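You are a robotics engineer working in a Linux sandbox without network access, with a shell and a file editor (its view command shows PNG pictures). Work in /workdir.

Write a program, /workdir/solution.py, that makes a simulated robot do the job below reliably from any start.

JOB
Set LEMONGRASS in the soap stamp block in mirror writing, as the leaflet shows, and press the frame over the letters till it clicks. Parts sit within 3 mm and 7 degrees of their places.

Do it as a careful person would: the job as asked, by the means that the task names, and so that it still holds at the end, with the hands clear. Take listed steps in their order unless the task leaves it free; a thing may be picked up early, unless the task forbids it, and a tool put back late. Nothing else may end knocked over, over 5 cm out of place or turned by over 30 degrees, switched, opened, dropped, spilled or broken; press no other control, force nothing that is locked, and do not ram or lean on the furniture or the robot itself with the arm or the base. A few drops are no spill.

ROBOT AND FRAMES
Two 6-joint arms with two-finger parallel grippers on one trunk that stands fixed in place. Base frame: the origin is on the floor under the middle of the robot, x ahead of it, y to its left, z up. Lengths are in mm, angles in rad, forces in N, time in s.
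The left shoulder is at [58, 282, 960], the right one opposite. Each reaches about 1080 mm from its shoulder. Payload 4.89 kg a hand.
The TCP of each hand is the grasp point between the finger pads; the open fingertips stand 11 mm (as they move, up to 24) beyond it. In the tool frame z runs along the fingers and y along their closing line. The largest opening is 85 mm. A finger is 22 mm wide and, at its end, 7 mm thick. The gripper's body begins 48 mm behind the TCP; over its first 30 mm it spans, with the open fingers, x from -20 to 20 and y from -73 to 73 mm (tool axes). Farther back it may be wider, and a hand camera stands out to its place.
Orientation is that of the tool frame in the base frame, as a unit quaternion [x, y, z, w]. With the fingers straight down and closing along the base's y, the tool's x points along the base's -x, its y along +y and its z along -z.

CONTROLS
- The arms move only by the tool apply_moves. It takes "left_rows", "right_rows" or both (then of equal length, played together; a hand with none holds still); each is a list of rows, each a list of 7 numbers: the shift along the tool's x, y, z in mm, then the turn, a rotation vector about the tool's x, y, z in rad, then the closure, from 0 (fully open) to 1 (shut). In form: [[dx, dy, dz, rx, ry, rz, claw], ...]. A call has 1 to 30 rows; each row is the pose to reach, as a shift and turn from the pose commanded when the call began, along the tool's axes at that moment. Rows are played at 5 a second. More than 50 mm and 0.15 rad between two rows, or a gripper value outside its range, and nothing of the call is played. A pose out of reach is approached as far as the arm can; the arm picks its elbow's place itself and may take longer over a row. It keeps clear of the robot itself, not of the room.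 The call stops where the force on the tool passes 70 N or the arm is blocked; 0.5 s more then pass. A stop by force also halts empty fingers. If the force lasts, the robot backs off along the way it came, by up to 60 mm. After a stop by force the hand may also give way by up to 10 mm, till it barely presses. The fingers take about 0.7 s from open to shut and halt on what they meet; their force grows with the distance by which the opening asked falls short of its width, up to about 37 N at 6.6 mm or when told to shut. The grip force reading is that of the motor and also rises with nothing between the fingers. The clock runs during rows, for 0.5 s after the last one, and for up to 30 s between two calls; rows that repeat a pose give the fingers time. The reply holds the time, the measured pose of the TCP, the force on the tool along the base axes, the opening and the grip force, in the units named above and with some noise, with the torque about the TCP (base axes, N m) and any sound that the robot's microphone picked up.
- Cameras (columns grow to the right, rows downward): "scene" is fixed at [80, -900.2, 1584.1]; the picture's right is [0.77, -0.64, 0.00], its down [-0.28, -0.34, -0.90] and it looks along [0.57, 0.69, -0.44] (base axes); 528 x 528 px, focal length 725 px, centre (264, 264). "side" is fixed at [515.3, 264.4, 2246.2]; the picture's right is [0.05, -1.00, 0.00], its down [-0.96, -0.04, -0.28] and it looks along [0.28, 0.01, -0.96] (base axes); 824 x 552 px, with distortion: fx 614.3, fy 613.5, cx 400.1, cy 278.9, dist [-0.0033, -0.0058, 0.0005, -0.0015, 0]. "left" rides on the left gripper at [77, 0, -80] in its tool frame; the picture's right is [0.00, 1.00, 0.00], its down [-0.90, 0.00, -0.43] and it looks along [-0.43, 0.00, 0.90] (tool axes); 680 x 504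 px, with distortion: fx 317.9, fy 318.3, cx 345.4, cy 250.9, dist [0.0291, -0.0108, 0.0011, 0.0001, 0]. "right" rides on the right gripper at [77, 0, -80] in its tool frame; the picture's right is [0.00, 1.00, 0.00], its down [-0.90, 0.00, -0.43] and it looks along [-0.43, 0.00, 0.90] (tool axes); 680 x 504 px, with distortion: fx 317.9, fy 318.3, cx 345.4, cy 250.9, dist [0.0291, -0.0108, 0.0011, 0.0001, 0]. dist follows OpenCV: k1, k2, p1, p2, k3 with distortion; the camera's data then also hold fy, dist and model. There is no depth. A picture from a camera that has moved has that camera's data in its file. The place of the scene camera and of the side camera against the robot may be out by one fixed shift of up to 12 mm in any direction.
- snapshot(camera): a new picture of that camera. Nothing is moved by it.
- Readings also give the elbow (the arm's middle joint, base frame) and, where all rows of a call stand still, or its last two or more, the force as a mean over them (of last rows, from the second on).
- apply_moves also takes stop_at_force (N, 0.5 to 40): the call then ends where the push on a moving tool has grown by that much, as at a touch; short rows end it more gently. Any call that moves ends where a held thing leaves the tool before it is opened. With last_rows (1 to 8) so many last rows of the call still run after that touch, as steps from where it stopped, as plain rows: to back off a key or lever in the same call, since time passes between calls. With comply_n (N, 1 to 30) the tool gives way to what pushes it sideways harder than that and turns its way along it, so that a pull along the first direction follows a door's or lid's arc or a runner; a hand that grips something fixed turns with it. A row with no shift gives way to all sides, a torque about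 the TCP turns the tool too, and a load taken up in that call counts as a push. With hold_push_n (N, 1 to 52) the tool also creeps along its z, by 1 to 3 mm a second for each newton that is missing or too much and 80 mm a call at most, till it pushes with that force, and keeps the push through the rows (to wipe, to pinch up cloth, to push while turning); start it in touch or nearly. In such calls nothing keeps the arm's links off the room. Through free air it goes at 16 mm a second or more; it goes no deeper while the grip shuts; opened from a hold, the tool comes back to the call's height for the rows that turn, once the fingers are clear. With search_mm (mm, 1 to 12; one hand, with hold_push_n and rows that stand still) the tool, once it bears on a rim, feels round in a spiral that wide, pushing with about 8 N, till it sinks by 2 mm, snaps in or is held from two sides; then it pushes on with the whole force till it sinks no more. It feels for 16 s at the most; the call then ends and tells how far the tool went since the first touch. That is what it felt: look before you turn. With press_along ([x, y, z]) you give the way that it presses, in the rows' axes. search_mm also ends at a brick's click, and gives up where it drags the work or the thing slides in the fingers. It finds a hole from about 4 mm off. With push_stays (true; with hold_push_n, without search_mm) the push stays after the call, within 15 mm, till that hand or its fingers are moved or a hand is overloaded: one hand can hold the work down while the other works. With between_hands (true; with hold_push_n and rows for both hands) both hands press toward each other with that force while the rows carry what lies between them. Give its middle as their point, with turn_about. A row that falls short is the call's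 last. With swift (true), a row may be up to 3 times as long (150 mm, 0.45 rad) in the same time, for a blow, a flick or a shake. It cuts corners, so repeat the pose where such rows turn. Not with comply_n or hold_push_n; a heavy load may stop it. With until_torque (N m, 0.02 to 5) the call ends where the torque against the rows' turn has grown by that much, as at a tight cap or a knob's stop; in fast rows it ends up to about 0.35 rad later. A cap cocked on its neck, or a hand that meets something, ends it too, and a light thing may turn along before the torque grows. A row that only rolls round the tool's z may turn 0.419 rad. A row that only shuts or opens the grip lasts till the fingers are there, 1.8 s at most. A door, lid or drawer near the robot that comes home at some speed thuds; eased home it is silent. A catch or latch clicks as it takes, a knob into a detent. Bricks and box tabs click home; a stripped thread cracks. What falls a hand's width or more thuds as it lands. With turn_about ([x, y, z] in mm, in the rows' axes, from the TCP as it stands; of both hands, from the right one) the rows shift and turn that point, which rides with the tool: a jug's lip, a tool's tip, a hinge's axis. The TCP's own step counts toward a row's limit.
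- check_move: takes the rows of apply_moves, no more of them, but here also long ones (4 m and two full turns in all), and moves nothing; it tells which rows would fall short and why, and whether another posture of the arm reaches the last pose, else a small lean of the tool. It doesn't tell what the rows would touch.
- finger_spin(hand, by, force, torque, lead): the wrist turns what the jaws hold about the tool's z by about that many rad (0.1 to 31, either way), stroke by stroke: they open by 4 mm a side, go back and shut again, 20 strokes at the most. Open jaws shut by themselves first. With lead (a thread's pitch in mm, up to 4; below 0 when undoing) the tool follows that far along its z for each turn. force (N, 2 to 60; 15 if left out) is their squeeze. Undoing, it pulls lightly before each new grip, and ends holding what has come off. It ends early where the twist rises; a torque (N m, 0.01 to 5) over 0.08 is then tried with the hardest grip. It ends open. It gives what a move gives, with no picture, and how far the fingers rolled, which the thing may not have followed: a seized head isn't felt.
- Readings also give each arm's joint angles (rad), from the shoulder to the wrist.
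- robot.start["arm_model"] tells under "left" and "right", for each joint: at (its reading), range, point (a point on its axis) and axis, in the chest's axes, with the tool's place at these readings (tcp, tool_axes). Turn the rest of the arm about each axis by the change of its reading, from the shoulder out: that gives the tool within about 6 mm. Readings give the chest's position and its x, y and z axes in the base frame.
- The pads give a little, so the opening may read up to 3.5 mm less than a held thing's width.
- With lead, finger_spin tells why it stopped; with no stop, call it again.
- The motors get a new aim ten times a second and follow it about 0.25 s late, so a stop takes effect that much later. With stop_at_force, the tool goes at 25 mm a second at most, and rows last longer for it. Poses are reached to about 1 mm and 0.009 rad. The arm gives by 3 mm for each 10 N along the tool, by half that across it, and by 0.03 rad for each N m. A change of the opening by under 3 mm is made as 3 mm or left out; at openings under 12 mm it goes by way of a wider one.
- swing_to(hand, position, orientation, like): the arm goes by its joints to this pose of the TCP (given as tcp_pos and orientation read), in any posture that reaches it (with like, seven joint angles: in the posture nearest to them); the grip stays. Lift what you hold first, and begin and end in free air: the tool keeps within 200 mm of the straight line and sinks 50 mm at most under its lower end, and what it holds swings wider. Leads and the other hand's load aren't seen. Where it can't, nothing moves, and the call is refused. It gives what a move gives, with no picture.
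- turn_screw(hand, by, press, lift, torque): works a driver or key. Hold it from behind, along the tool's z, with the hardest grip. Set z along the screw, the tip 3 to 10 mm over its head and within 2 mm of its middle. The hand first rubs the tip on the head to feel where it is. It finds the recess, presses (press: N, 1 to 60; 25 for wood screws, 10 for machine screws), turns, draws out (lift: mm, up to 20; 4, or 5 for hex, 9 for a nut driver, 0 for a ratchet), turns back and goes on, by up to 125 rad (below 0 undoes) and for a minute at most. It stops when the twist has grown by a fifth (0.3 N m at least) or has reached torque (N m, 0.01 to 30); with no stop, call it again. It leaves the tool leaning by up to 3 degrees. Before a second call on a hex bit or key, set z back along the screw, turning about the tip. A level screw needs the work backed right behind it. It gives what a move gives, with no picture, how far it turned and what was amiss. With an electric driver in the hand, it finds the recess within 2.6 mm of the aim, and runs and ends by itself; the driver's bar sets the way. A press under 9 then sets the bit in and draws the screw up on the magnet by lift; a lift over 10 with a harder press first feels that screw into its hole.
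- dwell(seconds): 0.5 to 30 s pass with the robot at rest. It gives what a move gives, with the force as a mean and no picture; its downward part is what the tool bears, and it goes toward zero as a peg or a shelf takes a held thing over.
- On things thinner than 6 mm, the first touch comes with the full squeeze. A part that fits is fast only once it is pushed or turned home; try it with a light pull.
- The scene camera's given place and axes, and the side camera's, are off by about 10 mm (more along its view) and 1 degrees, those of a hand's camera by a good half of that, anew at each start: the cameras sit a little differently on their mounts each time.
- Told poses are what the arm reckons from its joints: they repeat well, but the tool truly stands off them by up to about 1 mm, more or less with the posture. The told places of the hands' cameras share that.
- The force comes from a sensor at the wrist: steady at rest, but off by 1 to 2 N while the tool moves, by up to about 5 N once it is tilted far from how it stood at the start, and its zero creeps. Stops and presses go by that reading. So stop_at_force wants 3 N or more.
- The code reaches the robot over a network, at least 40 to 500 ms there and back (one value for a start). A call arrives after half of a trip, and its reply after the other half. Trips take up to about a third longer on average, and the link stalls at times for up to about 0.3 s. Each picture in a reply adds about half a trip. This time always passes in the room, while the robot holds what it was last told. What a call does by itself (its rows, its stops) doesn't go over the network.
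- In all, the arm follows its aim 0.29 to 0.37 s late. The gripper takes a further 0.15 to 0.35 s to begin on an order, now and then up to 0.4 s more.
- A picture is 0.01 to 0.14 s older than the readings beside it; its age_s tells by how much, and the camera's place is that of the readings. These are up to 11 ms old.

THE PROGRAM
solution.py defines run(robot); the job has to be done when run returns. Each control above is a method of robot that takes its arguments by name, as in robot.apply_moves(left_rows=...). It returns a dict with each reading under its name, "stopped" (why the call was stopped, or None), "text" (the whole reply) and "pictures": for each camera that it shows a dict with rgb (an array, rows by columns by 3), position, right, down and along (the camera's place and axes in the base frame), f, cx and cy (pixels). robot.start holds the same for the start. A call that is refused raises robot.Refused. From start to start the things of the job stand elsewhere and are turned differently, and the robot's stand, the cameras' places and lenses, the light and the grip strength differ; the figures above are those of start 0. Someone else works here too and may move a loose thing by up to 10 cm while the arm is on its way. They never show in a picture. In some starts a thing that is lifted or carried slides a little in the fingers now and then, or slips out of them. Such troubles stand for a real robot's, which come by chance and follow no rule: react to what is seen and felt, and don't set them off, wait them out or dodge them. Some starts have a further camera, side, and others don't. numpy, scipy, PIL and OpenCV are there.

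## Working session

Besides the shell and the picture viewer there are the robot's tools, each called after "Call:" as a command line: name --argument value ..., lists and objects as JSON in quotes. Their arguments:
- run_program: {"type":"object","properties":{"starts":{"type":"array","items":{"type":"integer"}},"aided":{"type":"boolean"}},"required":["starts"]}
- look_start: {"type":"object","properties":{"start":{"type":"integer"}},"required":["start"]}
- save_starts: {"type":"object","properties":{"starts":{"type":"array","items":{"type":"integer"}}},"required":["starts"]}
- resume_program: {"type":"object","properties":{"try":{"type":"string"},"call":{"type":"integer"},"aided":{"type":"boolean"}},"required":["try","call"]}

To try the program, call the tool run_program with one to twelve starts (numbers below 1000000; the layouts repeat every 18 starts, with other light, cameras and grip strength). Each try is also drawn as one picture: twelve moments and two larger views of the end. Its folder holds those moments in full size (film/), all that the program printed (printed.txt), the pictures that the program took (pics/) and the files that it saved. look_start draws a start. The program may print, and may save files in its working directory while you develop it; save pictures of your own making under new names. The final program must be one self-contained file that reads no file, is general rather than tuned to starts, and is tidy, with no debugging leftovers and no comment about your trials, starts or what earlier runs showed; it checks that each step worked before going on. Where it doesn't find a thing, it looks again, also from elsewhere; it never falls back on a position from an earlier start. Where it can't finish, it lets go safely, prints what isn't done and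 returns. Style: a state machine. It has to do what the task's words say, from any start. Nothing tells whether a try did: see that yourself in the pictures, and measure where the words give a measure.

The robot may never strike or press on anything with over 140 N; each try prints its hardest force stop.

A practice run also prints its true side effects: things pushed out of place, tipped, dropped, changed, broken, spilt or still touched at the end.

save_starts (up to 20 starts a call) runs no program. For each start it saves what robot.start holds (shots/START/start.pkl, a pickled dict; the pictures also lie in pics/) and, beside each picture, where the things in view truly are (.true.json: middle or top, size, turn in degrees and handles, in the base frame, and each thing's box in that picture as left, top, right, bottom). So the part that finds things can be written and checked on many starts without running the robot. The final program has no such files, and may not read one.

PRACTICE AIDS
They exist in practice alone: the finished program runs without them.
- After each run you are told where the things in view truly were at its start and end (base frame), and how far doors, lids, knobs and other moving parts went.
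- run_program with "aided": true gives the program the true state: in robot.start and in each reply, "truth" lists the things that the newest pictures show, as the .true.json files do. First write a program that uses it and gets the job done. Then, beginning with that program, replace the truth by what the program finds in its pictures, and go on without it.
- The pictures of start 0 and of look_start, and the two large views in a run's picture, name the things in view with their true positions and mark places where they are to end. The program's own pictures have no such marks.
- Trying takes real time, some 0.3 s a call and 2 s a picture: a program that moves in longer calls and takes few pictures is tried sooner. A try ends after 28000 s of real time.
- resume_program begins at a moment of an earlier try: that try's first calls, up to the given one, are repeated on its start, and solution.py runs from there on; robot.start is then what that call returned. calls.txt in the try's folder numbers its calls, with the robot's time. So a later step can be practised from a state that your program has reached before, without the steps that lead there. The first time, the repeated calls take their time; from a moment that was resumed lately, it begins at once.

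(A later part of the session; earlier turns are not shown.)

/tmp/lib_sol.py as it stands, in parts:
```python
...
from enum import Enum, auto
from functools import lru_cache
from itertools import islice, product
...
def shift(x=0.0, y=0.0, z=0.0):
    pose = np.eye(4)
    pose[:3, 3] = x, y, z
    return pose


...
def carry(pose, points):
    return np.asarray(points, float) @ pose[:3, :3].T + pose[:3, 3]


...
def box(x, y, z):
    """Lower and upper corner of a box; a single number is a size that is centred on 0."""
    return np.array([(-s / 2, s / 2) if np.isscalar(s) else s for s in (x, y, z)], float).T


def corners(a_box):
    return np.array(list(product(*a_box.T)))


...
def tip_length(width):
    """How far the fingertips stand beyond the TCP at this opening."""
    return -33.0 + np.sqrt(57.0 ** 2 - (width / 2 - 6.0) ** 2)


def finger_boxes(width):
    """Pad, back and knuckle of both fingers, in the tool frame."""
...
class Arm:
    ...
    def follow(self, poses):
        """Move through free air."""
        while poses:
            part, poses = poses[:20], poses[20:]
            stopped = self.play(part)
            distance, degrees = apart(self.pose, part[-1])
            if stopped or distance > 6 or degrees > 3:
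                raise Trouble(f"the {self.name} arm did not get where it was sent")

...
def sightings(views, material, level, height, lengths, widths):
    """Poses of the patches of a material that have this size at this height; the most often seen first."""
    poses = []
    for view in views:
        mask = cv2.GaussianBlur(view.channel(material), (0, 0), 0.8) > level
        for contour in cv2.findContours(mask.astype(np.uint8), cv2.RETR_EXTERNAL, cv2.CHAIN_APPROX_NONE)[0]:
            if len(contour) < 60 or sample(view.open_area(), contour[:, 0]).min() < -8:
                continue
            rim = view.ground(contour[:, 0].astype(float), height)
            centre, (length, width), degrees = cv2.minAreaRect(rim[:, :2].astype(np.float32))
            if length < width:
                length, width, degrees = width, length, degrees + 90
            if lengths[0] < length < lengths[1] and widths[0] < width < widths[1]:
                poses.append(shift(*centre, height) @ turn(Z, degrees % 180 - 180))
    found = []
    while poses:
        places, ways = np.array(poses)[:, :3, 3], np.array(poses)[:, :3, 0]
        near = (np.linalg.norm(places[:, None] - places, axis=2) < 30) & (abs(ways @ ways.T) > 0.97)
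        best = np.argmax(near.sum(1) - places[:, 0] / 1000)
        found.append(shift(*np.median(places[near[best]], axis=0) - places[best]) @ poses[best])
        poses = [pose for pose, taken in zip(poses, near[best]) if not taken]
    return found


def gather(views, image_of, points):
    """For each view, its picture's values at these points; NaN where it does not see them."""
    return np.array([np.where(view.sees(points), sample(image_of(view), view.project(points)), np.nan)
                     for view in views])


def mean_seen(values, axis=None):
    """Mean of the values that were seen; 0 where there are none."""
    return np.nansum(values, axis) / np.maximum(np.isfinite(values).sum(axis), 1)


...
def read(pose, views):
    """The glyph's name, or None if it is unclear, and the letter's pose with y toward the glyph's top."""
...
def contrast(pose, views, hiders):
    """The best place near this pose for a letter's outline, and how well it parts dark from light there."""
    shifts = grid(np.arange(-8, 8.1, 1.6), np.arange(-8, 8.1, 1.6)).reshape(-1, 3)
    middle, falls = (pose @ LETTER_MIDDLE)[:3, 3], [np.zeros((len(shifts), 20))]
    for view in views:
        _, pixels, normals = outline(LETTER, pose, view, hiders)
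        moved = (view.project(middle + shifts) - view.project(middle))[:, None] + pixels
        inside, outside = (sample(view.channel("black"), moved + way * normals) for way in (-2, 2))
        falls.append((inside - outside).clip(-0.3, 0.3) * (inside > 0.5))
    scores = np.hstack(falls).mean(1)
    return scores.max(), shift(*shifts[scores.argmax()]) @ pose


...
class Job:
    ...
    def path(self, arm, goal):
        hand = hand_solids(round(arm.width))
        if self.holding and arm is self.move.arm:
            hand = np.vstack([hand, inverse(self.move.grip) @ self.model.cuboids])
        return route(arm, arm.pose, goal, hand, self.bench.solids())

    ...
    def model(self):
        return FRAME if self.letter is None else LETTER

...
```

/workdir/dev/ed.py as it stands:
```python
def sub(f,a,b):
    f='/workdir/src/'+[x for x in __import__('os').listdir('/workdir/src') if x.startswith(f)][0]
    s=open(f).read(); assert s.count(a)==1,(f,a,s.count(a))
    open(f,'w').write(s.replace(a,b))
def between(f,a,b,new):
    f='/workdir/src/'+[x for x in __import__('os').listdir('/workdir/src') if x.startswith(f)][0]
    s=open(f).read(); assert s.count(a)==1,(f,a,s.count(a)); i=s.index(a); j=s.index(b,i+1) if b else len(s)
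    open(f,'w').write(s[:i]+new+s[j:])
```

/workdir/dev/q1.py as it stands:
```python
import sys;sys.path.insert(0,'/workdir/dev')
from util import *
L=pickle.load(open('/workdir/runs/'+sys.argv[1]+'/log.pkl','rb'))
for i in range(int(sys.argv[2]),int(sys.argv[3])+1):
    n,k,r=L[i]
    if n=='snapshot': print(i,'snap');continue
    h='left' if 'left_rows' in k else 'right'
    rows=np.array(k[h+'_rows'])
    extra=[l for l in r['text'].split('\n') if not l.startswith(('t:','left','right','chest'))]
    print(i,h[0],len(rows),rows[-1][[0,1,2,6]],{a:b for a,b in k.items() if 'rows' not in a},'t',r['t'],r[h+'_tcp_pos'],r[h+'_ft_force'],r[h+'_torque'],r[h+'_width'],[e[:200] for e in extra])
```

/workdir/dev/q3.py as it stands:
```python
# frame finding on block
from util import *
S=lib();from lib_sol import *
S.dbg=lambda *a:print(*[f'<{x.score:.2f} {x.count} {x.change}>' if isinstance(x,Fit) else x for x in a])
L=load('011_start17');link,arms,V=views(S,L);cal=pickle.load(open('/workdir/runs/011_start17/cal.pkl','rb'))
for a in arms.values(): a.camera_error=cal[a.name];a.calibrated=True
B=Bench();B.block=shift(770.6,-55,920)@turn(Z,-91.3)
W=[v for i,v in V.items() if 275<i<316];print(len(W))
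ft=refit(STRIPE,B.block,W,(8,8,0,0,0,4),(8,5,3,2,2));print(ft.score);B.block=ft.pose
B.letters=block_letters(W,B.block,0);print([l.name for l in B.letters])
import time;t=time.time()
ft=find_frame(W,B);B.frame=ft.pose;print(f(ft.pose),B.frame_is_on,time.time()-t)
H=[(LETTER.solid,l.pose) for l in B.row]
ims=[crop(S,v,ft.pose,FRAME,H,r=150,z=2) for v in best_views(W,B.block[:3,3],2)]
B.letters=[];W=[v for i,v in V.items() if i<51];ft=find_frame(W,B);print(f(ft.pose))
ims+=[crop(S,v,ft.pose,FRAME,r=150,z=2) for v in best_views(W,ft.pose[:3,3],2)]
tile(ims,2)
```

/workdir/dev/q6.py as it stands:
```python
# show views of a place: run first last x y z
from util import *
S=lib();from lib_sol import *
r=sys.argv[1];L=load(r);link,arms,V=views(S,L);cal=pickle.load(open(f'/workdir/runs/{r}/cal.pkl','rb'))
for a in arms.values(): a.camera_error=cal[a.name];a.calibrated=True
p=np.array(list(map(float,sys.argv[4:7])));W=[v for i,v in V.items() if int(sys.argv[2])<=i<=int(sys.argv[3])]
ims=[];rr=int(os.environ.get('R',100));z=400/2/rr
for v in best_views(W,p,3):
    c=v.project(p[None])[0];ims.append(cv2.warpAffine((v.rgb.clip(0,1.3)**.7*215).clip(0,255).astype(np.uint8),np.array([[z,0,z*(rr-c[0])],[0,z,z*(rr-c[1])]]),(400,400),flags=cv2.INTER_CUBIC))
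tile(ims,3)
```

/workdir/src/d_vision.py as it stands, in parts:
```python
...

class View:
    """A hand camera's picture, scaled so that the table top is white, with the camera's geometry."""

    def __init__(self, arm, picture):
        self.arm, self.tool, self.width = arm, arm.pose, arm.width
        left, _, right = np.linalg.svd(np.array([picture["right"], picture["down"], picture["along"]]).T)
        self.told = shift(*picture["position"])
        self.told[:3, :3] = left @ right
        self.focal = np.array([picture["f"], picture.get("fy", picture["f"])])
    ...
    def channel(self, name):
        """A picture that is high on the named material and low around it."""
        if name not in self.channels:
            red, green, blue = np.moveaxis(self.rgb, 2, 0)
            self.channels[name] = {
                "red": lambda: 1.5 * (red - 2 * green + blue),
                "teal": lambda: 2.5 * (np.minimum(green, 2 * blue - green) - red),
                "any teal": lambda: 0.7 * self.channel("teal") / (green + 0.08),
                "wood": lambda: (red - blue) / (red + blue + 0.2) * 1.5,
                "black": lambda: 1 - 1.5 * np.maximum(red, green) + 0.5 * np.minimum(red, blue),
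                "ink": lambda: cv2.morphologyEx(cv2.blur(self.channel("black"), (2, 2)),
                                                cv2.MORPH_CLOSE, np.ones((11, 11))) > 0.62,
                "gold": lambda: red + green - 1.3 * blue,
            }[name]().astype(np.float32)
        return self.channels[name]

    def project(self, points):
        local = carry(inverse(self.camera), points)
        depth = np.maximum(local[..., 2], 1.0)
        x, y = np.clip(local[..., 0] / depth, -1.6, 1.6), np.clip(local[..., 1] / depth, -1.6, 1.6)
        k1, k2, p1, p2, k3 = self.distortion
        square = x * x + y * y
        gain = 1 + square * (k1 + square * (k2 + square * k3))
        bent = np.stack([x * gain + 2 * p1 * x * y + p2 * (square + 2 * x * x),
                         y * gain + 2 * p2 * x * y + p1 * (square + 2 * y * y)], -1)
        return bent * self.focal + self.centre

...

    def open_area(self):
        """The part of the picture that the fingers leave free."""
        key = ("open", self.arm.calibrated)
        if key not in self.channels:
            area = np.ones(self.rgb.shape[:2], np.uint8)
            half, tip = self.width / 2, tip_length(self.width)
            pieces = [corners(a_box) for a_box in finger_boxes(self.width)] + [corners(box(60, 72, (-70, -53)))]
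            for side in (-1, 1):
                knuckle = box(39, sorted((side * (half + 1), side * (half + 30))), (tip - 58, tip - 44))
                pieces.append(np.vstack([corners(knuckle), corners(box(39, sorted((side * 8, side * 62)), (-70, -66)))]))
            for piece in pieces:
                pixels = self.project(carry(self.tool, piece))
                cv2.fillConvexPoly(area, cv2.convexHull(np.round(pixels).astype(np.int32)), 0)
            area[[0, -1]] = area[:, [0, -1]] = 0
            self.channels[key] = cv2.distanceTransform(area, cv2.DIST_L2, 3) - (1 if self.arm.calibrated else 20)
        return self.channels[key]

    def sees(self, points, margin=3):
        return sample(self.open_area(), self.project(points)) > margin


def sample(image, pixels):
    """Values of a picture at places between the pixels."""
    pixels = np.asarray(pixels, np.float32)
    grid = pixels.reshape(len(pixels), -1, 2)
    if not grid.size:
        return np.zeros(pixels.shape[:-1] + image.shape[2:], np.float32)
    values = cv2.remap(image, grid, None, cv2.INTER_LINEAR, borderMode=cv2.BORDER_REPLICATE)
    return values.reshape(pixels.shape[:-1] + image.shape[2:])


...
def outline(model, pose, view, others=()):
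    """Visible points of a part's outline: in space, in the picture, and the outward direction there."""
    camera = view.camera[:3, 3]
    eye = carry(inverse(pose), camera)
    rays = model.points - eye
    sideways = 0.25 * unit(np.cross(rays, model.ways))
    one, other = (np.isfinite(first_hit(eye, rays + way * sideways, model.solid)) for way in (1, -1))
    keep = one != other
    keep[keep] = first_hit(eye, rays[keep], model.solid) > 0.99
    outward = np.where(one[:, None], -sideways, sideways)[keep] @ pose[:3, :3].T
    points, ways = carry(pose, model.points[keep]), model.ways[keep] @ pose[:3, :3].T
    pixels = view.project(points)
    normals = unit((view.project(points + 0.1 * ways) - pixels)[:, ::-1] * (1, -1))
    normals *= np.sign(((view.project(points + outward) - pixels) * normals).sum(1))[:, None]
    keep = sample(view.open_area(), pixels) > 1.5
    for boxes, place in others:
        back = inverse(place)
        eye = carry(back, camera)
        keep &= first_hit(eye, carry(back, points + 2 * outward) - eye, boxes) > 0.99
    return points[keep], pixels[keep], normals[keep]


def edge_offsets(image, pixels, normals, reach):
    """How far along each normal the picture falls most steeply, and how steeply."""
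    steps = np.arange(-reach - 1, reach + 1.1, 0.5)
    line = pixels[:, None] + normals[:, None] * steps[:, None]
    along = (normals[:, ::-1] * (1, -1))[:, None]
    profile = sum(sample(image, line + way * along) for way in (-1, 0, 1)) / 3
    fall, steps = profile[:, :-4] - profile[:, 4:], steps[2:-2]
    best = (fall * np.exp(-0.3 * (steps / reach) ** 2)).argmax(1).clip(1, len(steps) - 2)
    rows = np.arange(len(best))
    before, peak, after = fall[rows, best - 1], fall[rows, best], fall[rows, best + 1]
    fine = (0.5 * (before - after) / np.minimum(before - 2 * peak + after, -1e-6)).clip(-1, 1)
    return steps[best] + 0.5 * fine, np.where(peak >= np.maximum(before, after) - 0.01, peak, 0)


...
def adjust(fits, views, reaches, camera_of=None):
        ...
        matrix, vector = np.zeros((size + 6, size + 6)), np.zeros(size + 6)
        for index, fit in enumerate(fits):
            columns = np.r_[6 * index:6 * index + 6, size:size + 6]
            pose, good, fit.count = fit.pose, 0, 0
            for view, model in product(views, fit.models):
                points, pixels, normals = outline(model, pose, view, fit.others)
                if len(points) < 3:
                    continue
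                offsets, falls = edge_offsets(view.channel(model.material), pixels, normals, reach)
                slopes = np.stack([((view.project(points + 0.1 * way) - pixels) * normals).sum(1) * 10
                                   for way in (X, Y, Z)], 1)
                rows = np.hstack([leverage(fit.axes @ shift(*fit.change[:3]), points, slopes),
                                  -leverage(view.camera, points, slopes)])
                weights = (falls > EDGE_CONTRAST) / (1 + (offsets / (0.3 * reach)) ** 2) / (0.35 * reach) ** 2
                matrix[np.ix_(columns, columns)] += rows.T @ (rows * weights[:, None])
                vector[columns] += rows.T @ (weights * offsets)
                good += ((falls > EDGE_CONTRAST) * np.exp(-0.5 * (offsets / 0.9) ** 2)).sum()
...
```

Call:
run_program --starts '[6,2,4,5,7,9,13,16]'

```text
start 6: the program ran to its end; ended at 821 s after 363 calls; force stops 0; side effects: none; picture: runs/015_start6/film.png
truly, at the start (base frame, mm): soap stamp block middle [783.0, 18.0, 910.0], turned 83.0 degrees; letter l middle [764.0, -107.0, 907.0], turned -147.0 degrees; letter e middle [808.0, 215.0, 924.0], turned 90.0 degrees; letter m middle [752.0, 170.0, 924.0], turned -90.0 degrees; letter o middle [808.0, 170.0, 924.0], turned -90.0 degrees; letter n middle [795.0, -240.0, 924.0], turned -81.0 degrees; letter g middle [781.0, -151.0, 924.0], turned 99.0 degrees; letter r middle [697.0, 324.0, 911.0], turned 34.0 degrees; letter a middle [725.0, -160.0, 924.0], turned -81.0 degrees; letter s middle [752.0, 215.0, 924.0], turned -90.0 degrees; letter s middle [788.0, -196.0, 924.0], turned -81.0 degrees; stamp frame middle [660.0, 9.0, 910.0], turned -90.0 degrees; letter p middle [740.0, -249.0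, 924.0], turned -81.0 degrees; narrow white tray middle [660.0, 9.0, 903.0], turned -90.0 degrees; beige letter holder middle [760.0, -200.0, 909.0], turned -81.0 degrees; brown letter holder middle [780.0, 215.0, 909.0], turned -90.0 degrees
truly, at the end (base frame, mm): soap stamp block middle [783.0, 19.0, 910.0], turned 83.0 degrees; letter l middle [792.0, 90.0, 926.0], turned 83.0 degrees; letter e middle [790.0, 74.0, 926.0], turned 83.0 degrees; letter m middle [788.0, 58.0, 926.0], turned 84.0 degrees; letter o middle [786.0, 42.0, 926.0], turned 83.0 degrees; letter n middle [784.0, 27.0, 926.0], turned 83.0 degrees; letter g middle [782.0, 11.0, 926.0], turned 83.0 degrees; letter r middle [780.0, -5.0, 926.0], turned 83.0 degrees; letter a middle [779.0, -21.0, 926.0], turned 84.0 degrees; letter s middle [777.0, -37.0, 926.0], turned 83.0 degrees; letter s middle [775.0, -53.0, 926.0], turned 83.0 degrees; stamp frame middle [783.0, 19.0, 927.0], turned -97.0 degrees
[363] Done: LEMONGRASS is set and the frame has clicked home.
cpu 89 pics 83

start 2: the program ran to its end; ended at 1514 s after 668 calls; force stops 0; side effects: none; picture: runs/015_start2/film.png
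truly, at the start (base frame, mm): soap stamp block middle [732.0, -40.0, 910.0], turned -91.0 degrees; letter l middle [642.0, -350.0, 911.0], turned -46.0 degrees; letter e middle [758.0, 165.0, 924.0], turned 90.0 degrees; letter m middle [702.0, 120.0, 924.0], turned -90.0 degrees; letter o middle [733.0, 84.0, 914.0], turned 90.0 degrees; letter n middle [759.0, -351.0, 907.0], turned -117.0 degrees; letter g middle [758.0, -200.0, 924.0], turned 90.0 degrees; letter r middle [702.0, 210.0, 924.0], turned -90.0 degrees; letter a middle [631.0, -188.0, 907.0], turned -108.0 degrees; letter s middle [750.0, 291.0, 907.0], turned 20.0 degrees; letter s middle [758.0, -245.0, 924.0], turned -90.0 degrees; stamp frame middle [613.0, -5.0, 910.0], turned -84.0 degrees; letter p middle [702.0, -290.0, 924.0], turned -90.0 degrees; beige letter holder middle [730.0, -245.0, 909.0], turned -90.0 degrees; narrow white tray middle [613.0, -5.0, 903.0], turned -84.0 degrees; letter t middle [758.0, 210.0, 924.0], turned -90.0 degrees
truly, at the end (base frame, mm): soap stamp block middle [732.0, -40.0, 910.0], turned -91.0 degrees; letter l middle [731.0, -112.0, 926.0], turned -91.0 degrees; letter e middle [731.0, -96.0, 926.0], turned -91.0 degrees; letter m middle [731.0, -80.0, 926.0], turned -91.0 degrees; letter o middle [731.0, -64.0, 926.0], turned 89.0 degrees; letter n middle [732.0, -48.0, 926.0], turned -91.0 degrees; letter g middle [733.0, -32.0, 926.0], turned -91.0 degrees; letter r middle [733.0, -16.0, 926.0], turned -91.0 degrees; letter a middle [733.0, 0.0, 926.0], turned -91.0 degrees; letter s middle [734.0, 32.0, 926.0], turned 89.0 degrees; letter s middle [734.0, 16.0, 926.0], turned -91.0 degrees; stamp frame middle [732.0, -40.0, 927.0], turned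 -91.0 degrees; letter p middle [702.0, -290.0, 924.0], turned -90.0 degrees
[143] SET_DOWN: the right arm did not get where it was sent
[310] CHOOSE: no O was found that the hands can take
[441] SEAT_LETTER: the left arm did not get where it was sent
[668] Done: LEMONGRASS is set and the frame has clicked home.
cpu 471 pics 189

start 4: the simulator could not run this start; take another

start 5: the simulator could not run this start; take another

start 7: the program ran to its end; ended at 960 s after 424 calls; force stops 0; side effects: none; picture: runs/015_start7/film.png
truly, at the start (base frame, mm): soap stamp block middle [788.0, 2.0, 910.0], turned -86.0 degrees; letter l middle [719.0, -274.0, 914.0], turned 42.0 degrees; letter e middle [808.0, 215.0, 924.0], turned 90.0 degrees; letter m middle [739.0, 111.0, 907.0], turned 89.0 degrees; letter o middle [808.0, 170.0, 924.0], turned -90.0 degrees; letter n middle [871.0, -242.0, 907.0], turned 4.0 degrees; letter g middle [808.0, -150.0, 924.0], turned 90.0 degrees; letter r middle [752.0, 260.0, 924.0], turned -90.0 degrees; letter a middle [752.0, -150.0, 924.0], turned -90.0 degrees; letter s middle [684.0, 190.0, 907.0], turned 79.0 degrees; letter s middle [808.0, -195.0, 924.0], turned -90.0 degrees; stamp frame middle [684.0, 4.0, 910.0], turned -93.0 degrees; letter p middle [752.0, -240.0, 924.0], turned -90.0 degrees; letter t middle [808.0, 260.0, 924.0], turned -90.0 degrees; brown letter holder middle [780.0, 215.0, 909.0], turned -90.0 degrees; beige letter holder middle [780.0, -195.0, 909.0], turned -90.0 degrees
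truly, at the end (base frame, mm): soap stamp block middle [789.0, 2.0, 910.0], turned -87.0 degrees; letter l middle [793.0, -70.0, 926.0], turned -87.0 degrees; letter e middle [792.0, -54.0, 926.0], turned -86.0 degrees; letter m middle [792.0, -38.0, 926.0], turned -87.0 degrees; letter o middle [791.0, -22.0, 926.0], turned -87.0 degrees; letter n middle [789.0, -6.0, 926.0], turned -87.0 degrees; letter g middle [789.0, 10.0, 926.0], turned -86.0 degrees; letter r middle [788.0, 25.0, 926.0], turned -87.0 degrees; letter a middle [787.0, 42.0, 926.0], turned -86.0 degrees; letter s middle [785.0, 73.0, 926.0], turned -87.0 degrees; letter s middle [786.0, 58.0, 926.0], turned -86.0 degrees; stamp frame middle [789.0, 2.0, 927.0], turned -86.0 degrees
[424] Done: LEMONGRASS is set and the frame has clicked home.
cpu 94 pics 98

start 9: the program ran to its end; ended at 898 s after 387 calls; force stops 0; side effects: none; picture: runs/015_start9/film.png
truly, at the start (base frame, mm): soap stamp block middle [749.0, -85.0, 910.0], turned -87.0 degrees; letter l middle [692.0, -281.0, 924.0], turned -90.0 degrees; letter e middle [758.0, 115.0, 924.0], turned 90.0 degrees; letter m middle [674.0, 225.0, 907.0], turned -132.0 degrees; letter o middle [758.0, 70.0, 924.0], turned -90.0 degrees; letter n middle [818.0, -352.0, 907.0], turned 43.0 degrees; letter g middle [748.0, -236.0, 924.0], turned 90.0 degrees; letter r middle [777.0, 228.0, 907.0], turned -109.0 degrees; letter a middle [692.0, -236.0, 924.0], turned -90.0 degrees; letter s middle [702.0, 115.0, 924.0], turned -90.0 degrees; letter s middle [748.0, -281.0, 924.0], turned -90.0 degrees; stamp frame middle [617.0, -29.0, 910.0], turned -90.0 degrees; brown letter holder middle [730.0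, 115.0, 909.0], turned -90.0 degrees; letter p middle [692.0, -326.0, 924.0], turned -90.0 degrees; letter t middle [758.0, 160.0, 924.0], turned -90.0 degrees; narrow white tray middle [617.0, -29.0, 903.0], turned -90.0 degrees
truly, at the end (base frame, mm): soap stamp block middle [749.0, -85.0, 910.0], turned -87.0 degrees; letter l middle [752.0, -157.0, 926.0], turned -87.0 degrees; letter e middle [751.0, -142.0, 926.0], turned -87.0 degrees; letter m middle [750.0, -126.0, 926.0], turned -88.0 degrees; letter o middle [750.0, -110.0, 926.0], turned -87.0 degrees; letter n middle [749.0, -93.0, 926.0], turned 93.0 degrees; letter g middle [748.0, -77.0, 926.0], turned -88.0 degrees; letter r middle [747.0, -61.0, 926.0], turned -88.0 degrees; letter a middle [747.0, -45.0, 926.0], turned -87.0 degrees; letter s middle [746.0, -29.0, 926.0], turned -87.0 degrees; letter s middle [746.0, -14.0, 926.0], turned -87.0 degrees; stamp frame middle [749.0, -85.0, 927.0], turned -87.0 degrees; letter p middle [692.0, -326.0, 924.0], turned -90.0 degrees
[387] Done: LEMONGRASS is set and the frame has clicked home.
cpu 99 pics 90

start 13: the simulator could not run this start; take another

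start 16: the program ran to its end; ended at 823 s after 366 calls; force stops 0; side effects: none; picture: runs/015_start16/film.png
truly, at the start (base frame, mm): soap stamp block middle [788.0, -38.0, 910.0], turned -89.0 degrees; letter l middle [738.0, -236.0, 924.0], turned -93.0 degrees; letter e middle [775.0, 158.0, 924.0], turned 91.0 degrees; letter m middle [720.0, 112.0, 924.0], turned -89.0 degrees; letter o middle [776.0, 113.0, 924.0], turned -89.0 degrees; letter n middle [860.0, -292.0, 911.0], turned 79.0 degrees; letter g middle [797.0, -194.0, 924.0], turned 87.0 degrees; letter r middle [718.0, 202.0, 924.0], turned -89.0 degrees; letter a middle [824.0, -320.0, 914.0], turned -96.0 degrees; letter s middle [719.0, 157.0, 924.0], turned -89.0 degrees; letter s middle [739.0, -354.0, 907.0], turned 29.0 degrees; stamp frame middle [705.0, -44.0, 910.0], turned -89.0 degrees; letter t middle [773.0, 203.0, 924.0], turned -89.0 degrees; letter p middle [736.0, -281.0, 924.0], turned -93.0 degrees; brown letter holder middle [747.0, 157.0, 909.0], turned -89.0 degrees; beige letter holder middle [766.0, -238.0, 909.0], turned -93.0 degrees
truly, at the end (base frame, mm): soap stamp block middle [789.0, -38.0, 910.0], turned -89.0 degrees; letter l middle [790.0, -109.0, 926.0], turned -89.0 degrees; letter e middle [789.0, -93.0, 926.0], turned -89.0 degrees; letter m middle [789.0, -78.0, 926.0], turned -89.0 degrees; letter o middle [789.0, -61.0, 926.0], turned -89.0 degrees; letter n middle [788.0, -45.0, 926.0], turned -89.0 degrees; letter g middle [788.0, -29.0, 926.0], turned -89.0 degrees; letter r middle [788.0, -13.0, 926.0], turned -89.0 degrees; letter a middle [788.0, 3.0, 926.0], turned -90.0 degrees; letter s middle [788.0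, 18.0, 926.0], turned -89.0 degrees; letter s middle [787.0, 34.0, 926.0], turned 91.0 degrees; stamp frame middle [789.0, -38.0, 927.0], turned -89.0 degrees
[366] Done: LEMONGRASS is set and the frame has clicked home.
cpu 86 pics 85
```

```bash
cd /workdir; ls -d runs/015*; ls -la runs/015_start4 runs/015_start5 runs/015_start13 2>&1 | head -30; for s in 4 5 13; do tail -3 runs/015_start$s/debug.txt runs/015_start$s/printed.txt 2>/dev/null; done; df -h /workdir | tail -1; du -sh runs; free -m; ps aux --sort=-%cpu | head -5 | cut -c1-150; grep -a -E "letters:|[A-Z]: |stands|push|AGAIN" runs/015_start2/debug.txt | cut -c1-140; python dev/q1.py 015_start2 143 143 | cut -c1-260;python dev/q1.py 015_start2 441 441| cut -c1-260; grep -a -B2 -A2 push runs/015_start6/debug.txt | cut -c1-150
```

```text
runs/015_start13
runs/015_start16
runs/015_start2
runs/015_start4
runs/015_start5
runs/015_start6
runs/015_start7
runs/015_start9
runs/015_start13:
total 104
drwxr-xr-x  4 agent agent  4096 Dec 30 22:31 .
drwxr-xr-x 52 agent agent  4096 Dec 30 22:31 ..
drwxr-xr-x  2 agent agent  4096 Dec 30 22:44 .link
-rw-r--r--  1 agent agent   537 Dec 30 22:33 debug.txt
drwxr-xr-x  2 agent agent  4096 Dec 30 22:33 pics
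-rw-r--r--  1 agent agent     0 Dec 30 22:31 printed.txt
-rw-r--r--  1 agent agent 82260 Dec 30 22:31 solution.py

runs/015_start4:
total 104
drwxr-xr-x  4 agent agent  4096 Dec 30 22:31 .
drwxr-xr-x 52 agent agent  4096 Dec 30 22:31 ..
drwxr-xr-x  2 agent agent  4096 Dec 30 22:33 .link
-rw-r--r--  1 agent agent   401 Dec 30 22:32 debug.txt
drwxr-xr-x  2 agent agent  4096 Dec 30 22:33 pics
-rw-r--r--  1 agent agent     0 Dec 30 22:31 printed.txt
-rw-r--r--  1 agent agent 82260 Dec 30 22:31 solution.py

runs/015_start5:
total 104
drwxr-xr-x  4 agent agent  4096 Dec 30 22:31 .
drwxr-xr-x 52 agent agent  4096 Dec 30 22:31 ..
drwxr-xr-x  2 agent agent  4096 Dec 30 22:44 .link
-rw-r--r--  1 agent agent   832 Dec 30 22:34 debug.txt
drwxr-xr-x  2 agent agent  4096 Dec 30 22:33 pics
-rw-r--r--  1 agent agent     0 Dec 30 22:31 printed.txt
-rw-r--r--  1 agent agent 82260 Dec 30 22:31 solution.py
/dev/vda        252G  4.1G   78G   5% /
2.6G	runs
               total        used        free      shared  buff/cache   available
Mem:            3984         345        3619          13         243        3638
Swap:              0           0           0
USER       PID %CPU %MEM    VSZ   RSS TTY      STAT START   TIME COMMAND
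root      5211  0.3  0.0      0     0 ?        I    22:44   0:07 [kdamond.0]
root         1  0.2  0.3  65272 13308 ?        S<Ll 09:44   2:22 /process_api --firecracker-init --addr 0.0.0.0:2024 --max-ws-buffer-size 32768 --bloc
root        51  0.2  0.0      0     0 ?        S    09:44   1:47 [kswapd0]
[85] letters: R T E M G S P ? ? ? ? O
[107] stands N [-0.6 0.0 -0.4] 0.0
[131] stands S [0.7 0.2 -0.4] 0.0
[143] SET_DOWN: the right arm did not get where it was sent
[210] letters: T R T E M G S P ? S O N ?
[233] stands A [0.5 -0.9 -0.1] 0.0
[255] stands L [0.5 -0.1 -0.2] 0.0
[310] CHOOSE: no O was found that the hands can take
[374] letters: L* E* M* R T G S P A S O N
[441] SEAT_LETTER: the left arm did not get where it was sent
[504] letters: L* E* M* O* N* G* T S P ? S A
[526] stands None [-0.1 -0.3 0.1] 90.0
[548] stands R [0.3 -0.8 0.0] 0.0
143 r 21 [ 16.24 -35.    20.1    1.  ] {} t 299.4 [626.3, -321.9, 977.6] [-0.6, -0.7, -1.4] [0.2, -0.11, -0.07] 0.0 ['stopped in row 19 (right hand): the held thing left the tool; the commanded pose is now the measured one']
441 l 9 [-233.18    3.87   -0.35    1.  ] {} t 995.9 [704.7, 31.8, 999.7] [0.2, 0.2, 0.1] [-0.02, 0.07, -0.02] 0.0 ['stopped in row 7 (left hand): the held thing left the tool; the commanded pose is now the measured one']
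[81] down [0.3 -0.0 0.2] [0.5 -4.1 -0.8] stopped in row 12 (left hand): the force on the tool changed by as much as was asked; the commanded pose now 
[90] stands R [0.3 -0.0 0.1] 0.0
[96] push [62.6 -0.3 0.2] [63.0 0.0 0.0]
[104] stands None [-8.1 -1.7 -0.5] 90.0
[107] pick None right <0.97 n72 0.3 -0.2 0.0 0.0 -0.0 0.1>
```

```bash
cd /workdir && grep -n "channel\|open_area\|\.rgb" src/*.py | grep -v "^src/d_vision.py:[0-9][0-9]:" ; python - <<'E'
import sys;sys.path.insert(0,'dev')
from ed import *
between('d','class View:','    def project','''def teal(red, green, blue):
    return 2.5 * (np.minimum(green, 2 * blue - green) - red)


# For each material, a measure that is high on it and low around it; the table top has the colour 1, 1, 1.
TONES = {
    "red": lambda red, green, blue: 1.5 * (red - 2 * green + blue),
    "teal": teal,
    "shaded teal": lambda red, green, blue: 0.7 * teal(red, green, blue) / (green + 0.08),
    "wood": lambda red, green, blue: 1.5 * (red - blue) / (red + blue + 0.2),
    "black": lambda red, green, blue: 1 - 1.5 * np.maximum(red, green) + 0.5 * np.minimum(red, blue),
    "gold": lambda red, green, blue: red + green - 1.3 * blue,
}


class View:
    """A hand camera's picture with the camera's geometry."""

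    def __init__(self, arm, picture):
        self.arm, self.tool, self.width, self.rgb = arm, arm.pose, arm.width, np.ascontiguousarray(picture["rgb"])
        left, _, right = np.linalg.svd(np.array([picture["right"], picture["down"], picture["along"]]).T)
        self.told = shift(*picture["position"])
        self.told[:3, :3] = left @ right
        self.focal = np.array([picture["f"], picture.get("fy", picture["f"])])
        self.centre = np.array([picture["cx"], picture["cy"]])
        self.distortion = np.array(picture.get("dist", np.zeros(5)), float)
        coarse = self.rgb[::4, ::4].reshape(-1, 3).astype(np.float32)
        grey = coarse[coarse.min(1) > 0.7 * coarse.max(1)]
        bright = grey[grey[:, 1] >= np.percentile(grey[:, 1], 55)] if len(grey) > 50 else coarse
        self.white = np.maximum(np.median(bright, axis=0), 1)
        self.open_areas = {}

    @property
    def camera(self):
        return self.told @ self.arm.camera_error

    @cached_property
    def ink(self):
        """Where the picture is as dark as a letter, with the glyphs filled in."""
        darkness = cv2.morphologyEx(cv2.blur(self.tone("black"), (2, 2)), cv2.MORPH_CLOSE, np.ones((11, 11)))
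        return (darkness > 0.62).astype(np.uint8)

    def tone(self, material, pixels=None):
        """How much these pixels, or else all of them, look like a material."""
        if material == "ink":
            return sample(self.ink, pixels)
        colours = self.rgb if pixels is None else sample(self.rgb, pixels)
        return TONES[material](*np.moveaxis(colours / self.white, -1, 0))

''')
between('d','    def open_area','def sample','''    def open_area(self):
        """For each pixel, how far it lies from the fingers and from the picture's border."""
        area = np.ones(self.rgb.shape[:2], np.uint8)
        half, tip = self.width / 2, tip_length(self.width)
        pieces = [corners(a_box) for a_box in finger_boxes(self.width)] + [corners(box(60, 72, (-70, -53)))]
        for side in (-1, 1):
            knuckle = box(39, sorted((side * (half + 1), side * (half + 30))), (tip - 58, tip - 44))
            root = box(39, sorted((side * 8, side * 62)), (-70, -66))
            pieces.append(np.vstack([corners(knuckle), corners(root)]))
        for piece in pieces:
            pixels = self.project(carry(self.tool, piece))
            cv2.fillConvexPoly(area, cv2.convexHull(np.round(pixels).astype(np.int32)), 0)
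        area[[0, -1]] = area[:, [0, -1]] = 0
        return cv2.distanceTransform(area, cv2.DIST_L2, 3).clip(0, 255).round().astype(np.uint8)

    def margin(self, pixels):
        """How safely these pixels show the scene; the fingers' place is less sure before the calibration."""
        calibrated = self.arm.calibrated
        if calibrated not in self.open_areas:
            self.open_areas = {calibrated: self.open_area()}
        return sample(self.open_areas[calibrated], pixels) - (1.0 if calibrated else 20.0)

    def sees(self, points, margin=3):
        return self.margin(self.project(points)) > margin


''')
sub('d','sample(view.open_area(), pixels) > 1.5','view.margin(pixels) > 1.5')
sub('d','def edge_offsets(image, pixels','def edge_offsets(view, material, pixels')
sub('d','sum(sample(image, line + way * along)','sum(view.tone(material, line + way * along)')
sub('d','edge_offsets(view.channel(model.material), pixels','edge_offsets(view, model.material, pixels')
sub('d','along each normal the picture falls',"along each normal the material's tone falls")
sub('b','"any teal"','"shaded teal"')
sub('a','import lru_cache','import cached_property, lru_cache')
sub('e','cv2.GaussianBlur(view.channel(material)','cv2.GaussianBlur(view.tone(material)')
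sub('e','sample(view.open_area(), contour[:, 0])','view.margin(contour[:, 0])')
between('e','def gather','def mean_seen','''def gather(views, material, points):
    """For each view, a material's tone at these points; NaN where it does not see them."""
    pixels = (view.project(points) for view in views)
    return np.array([np.where(view.margin(there) > 3, view.tone(material, there), np.nan)
                     for view, there in zip(views, pixels)], np.float32)


''')
import re
for f in ('e_find','f_letters'):
    s=open(f'src/{f}.py').read();s=re.sub(r'lambda view: view\.channel\(("\w+")\)',r'\1',s);s=s.replace('sample(view.channel("black"), moved','view.tone("black", moved');open(f'src/{f}.py','w').write(s)
sub('c','the {self.name} arm did not get where it was sent")','the {self.name} arm did not get where it was sent: {self.link.reading[\'stopped\']}")')
E
grep -n "channel" src/*.py; sed -i 's/v.rgb.clip/(v.rgb\/v.white).clip/' dev/util.py dev/q6.py; cd dev; python q10.py; python q3.py
```

```text
src/d_vision.py:114:    keep = sample(view.open_area(), pixels) > 1.5
src/d_vision.py:168:                offsets, falls = edge_offsets(view.channel(model.material), pixels, normals, reach)
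src/e_find.py:9:        mask = cv2.GaussianBlur(view.channel(material), (0, 0), 0.8) > level
src/e_find.py:11:            if len(contour) < 60 or sample(view.open_area(), contour[:, 0]).min() < -8:
src/e_find.py:55:        darkness = gather(views, lambda view: view.channel("black"), carry(pose, grid(xs, np.arange(-8, 9, 2.0))))
src/e_find.py:90:        darkness = gather(views, lambda view: view.channel("black"), carry(pose, grid(range(-190, 191, 20), (-4, 0, 4))))
src/e_find.py:106:    darkness = gather(views, lambda view: view.channel("black"), grid(xs, np.arange(-350, 351, 10.0), table))
src/f_letters.py:40:    image = mean_seen(gather(views, lambda view: view.channel("gold"), points), 0).astype(np.float32)
src/f_letters.py:61:        inside, outside = (sample(view.channel("black"), moved + way * normals) for way in (-2, 2))
src/f_letters.py:90:    votes = cv2.GaussianBlur(mean_seen(gather(views, lambda view: view.channel("ink"), places + 10 * Z), 0), (0, 0), 1.6)
base 272
37 views
(871.6,259.7,908.1,128.2)(861.4,-411.9,912.7,158.6)(850.4,82.2,907.9,14.8)(766.3,207.4,914.6,-2.9)(744.7,-239.1,906.6,-44.3)['T', 'M', 'O', 'A', 'L', 'P', 'N'] (836.3,-52.7,919.6,-82.3) (734.8,-36.4,903.2,-87.9) (909.8,-62.9,899.8,-89.4) 654.7669605036023 [array([-0.12, 10.74, -5.28]), array([-0.94, -1.01, -9.3 ])]
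wall 7.836270332336426 cpu 7.816429200000001 MB 275 views MB 48
16
0.8592586286108952
['L', 'E', 'M', 'O', 'N', 'G', 'R', 'A', 'S', 'S']
find frame <0.64 1155 [ 0.31  0.41 -1.08  0.    0.   -0.  ]> <0.68 1135 [-0.38  0.32 -0.38  0.    0.08 -0.  ]>
(770.7,-54.7,918.9,-91.5) True 2.2177212238311768
find frame <0.84 1680 [ 0.06 -0.51 -0.54  0.    0.    0.  ]> <0.84 1680 [-0.78 -0.77  3.45  0.    0.    0.  ]>
(666.1,-50.4,903.5,-97.6)
```

```bash
cd /workdir && wc -l src/*.py && cat mk.sh && cat dev/hook.py && free -m && ls
```

```text
  100 src/a_head.py
  157 src/b_parts.py
  163 src/c_arm.py
  217 src/d_vision.py
  190 src/e_find.py
  135 src/f_letters.py
  230 src/g_plan.py
  520 src/h_job.py
 1712 total
#!/bin/bash
# usage: mk.sh [test file]   builds solution.py
cd /workdir
if [ "$1" = final ]; then cat src/*.py > solution.py; else cat src/*.py $1 dev/hook.py > solution.py; fi
python -m py_compile solution.py


# ---- development hook: records all calls
import pickle as _pk, time as _tm, builtins as _bi
_LOG=[]
_OUT=open('debug.txt','w')
def _fmt(a):
    if isinstance(a,Fit): return f"<{a.score:.2f} n{a.count} "+' '.join(f'{k:.1f}' for k in a.change*[1,1,1,57.3,57.3,57.3])+'>'
    if isinstance(a,(np.ndarray,tuple)): return '['+' '.join(f'{k:.2f}' if abs(k)<1 and isinstance(a,tuple) else f'{k:.1f}' for k in a)+']'
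    if isinstance(a,float): return f'{a:.1f}'
    return str(a)
def dbg(*a): _bi.print(f'[{len(_LOG)-1}]',*map(_fmt,a),file=_OUT,flush=True)
def print(*a):
    dbg(*a)
    _bi.print(f'[{len(_LOG)-1}]',*a)
class _Rec:
    def __init__(s, robot):
        s._r=robot; s.start=robot.start; s.Refused=robot.Refused; _LOG.append(('start',{},s._slim(robot.start)))
    def _slim(s,r):
        if not isinstance(r,dict): return r
        r=dict(r)
        if 'pictures' in r: r['pictures']={c:dict(p,rgb=cv2.imencode('.png',p['rgb'])[1]) for c,p in r['pictures'].items() if c in('left','right')}
        return r
    def __getattr__(s,n):
        def f(**k):
            r=getattr(s._r,n)(**k); _LOG.append((n,k,s._slim(r))); return r
        return f
MOST_TROUBLES=6
def run(robot):
    job=Job(_Rec(robot))
    try: job.run()
    finally:
        _pk.dump(_LOG,open('log.pkl','wb')); _pk.dump({a.name:a.camera_error for a in job.arms},open('cal.pkl','wb'))
        _bi.print('cpu',round(_tm.process_time()),'pics',sum(l[0]=='snapshot' for l in _LOG))
               total        used        free      shared  buff/cache   available
Mem:            3984         351        3292          13         565        3633
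Swap:              0           0           0
__pycache__
dev
kin.py
mk.sh
mont.py
pics
runs
shots
solution.py
src
start0
tab.py
v
```

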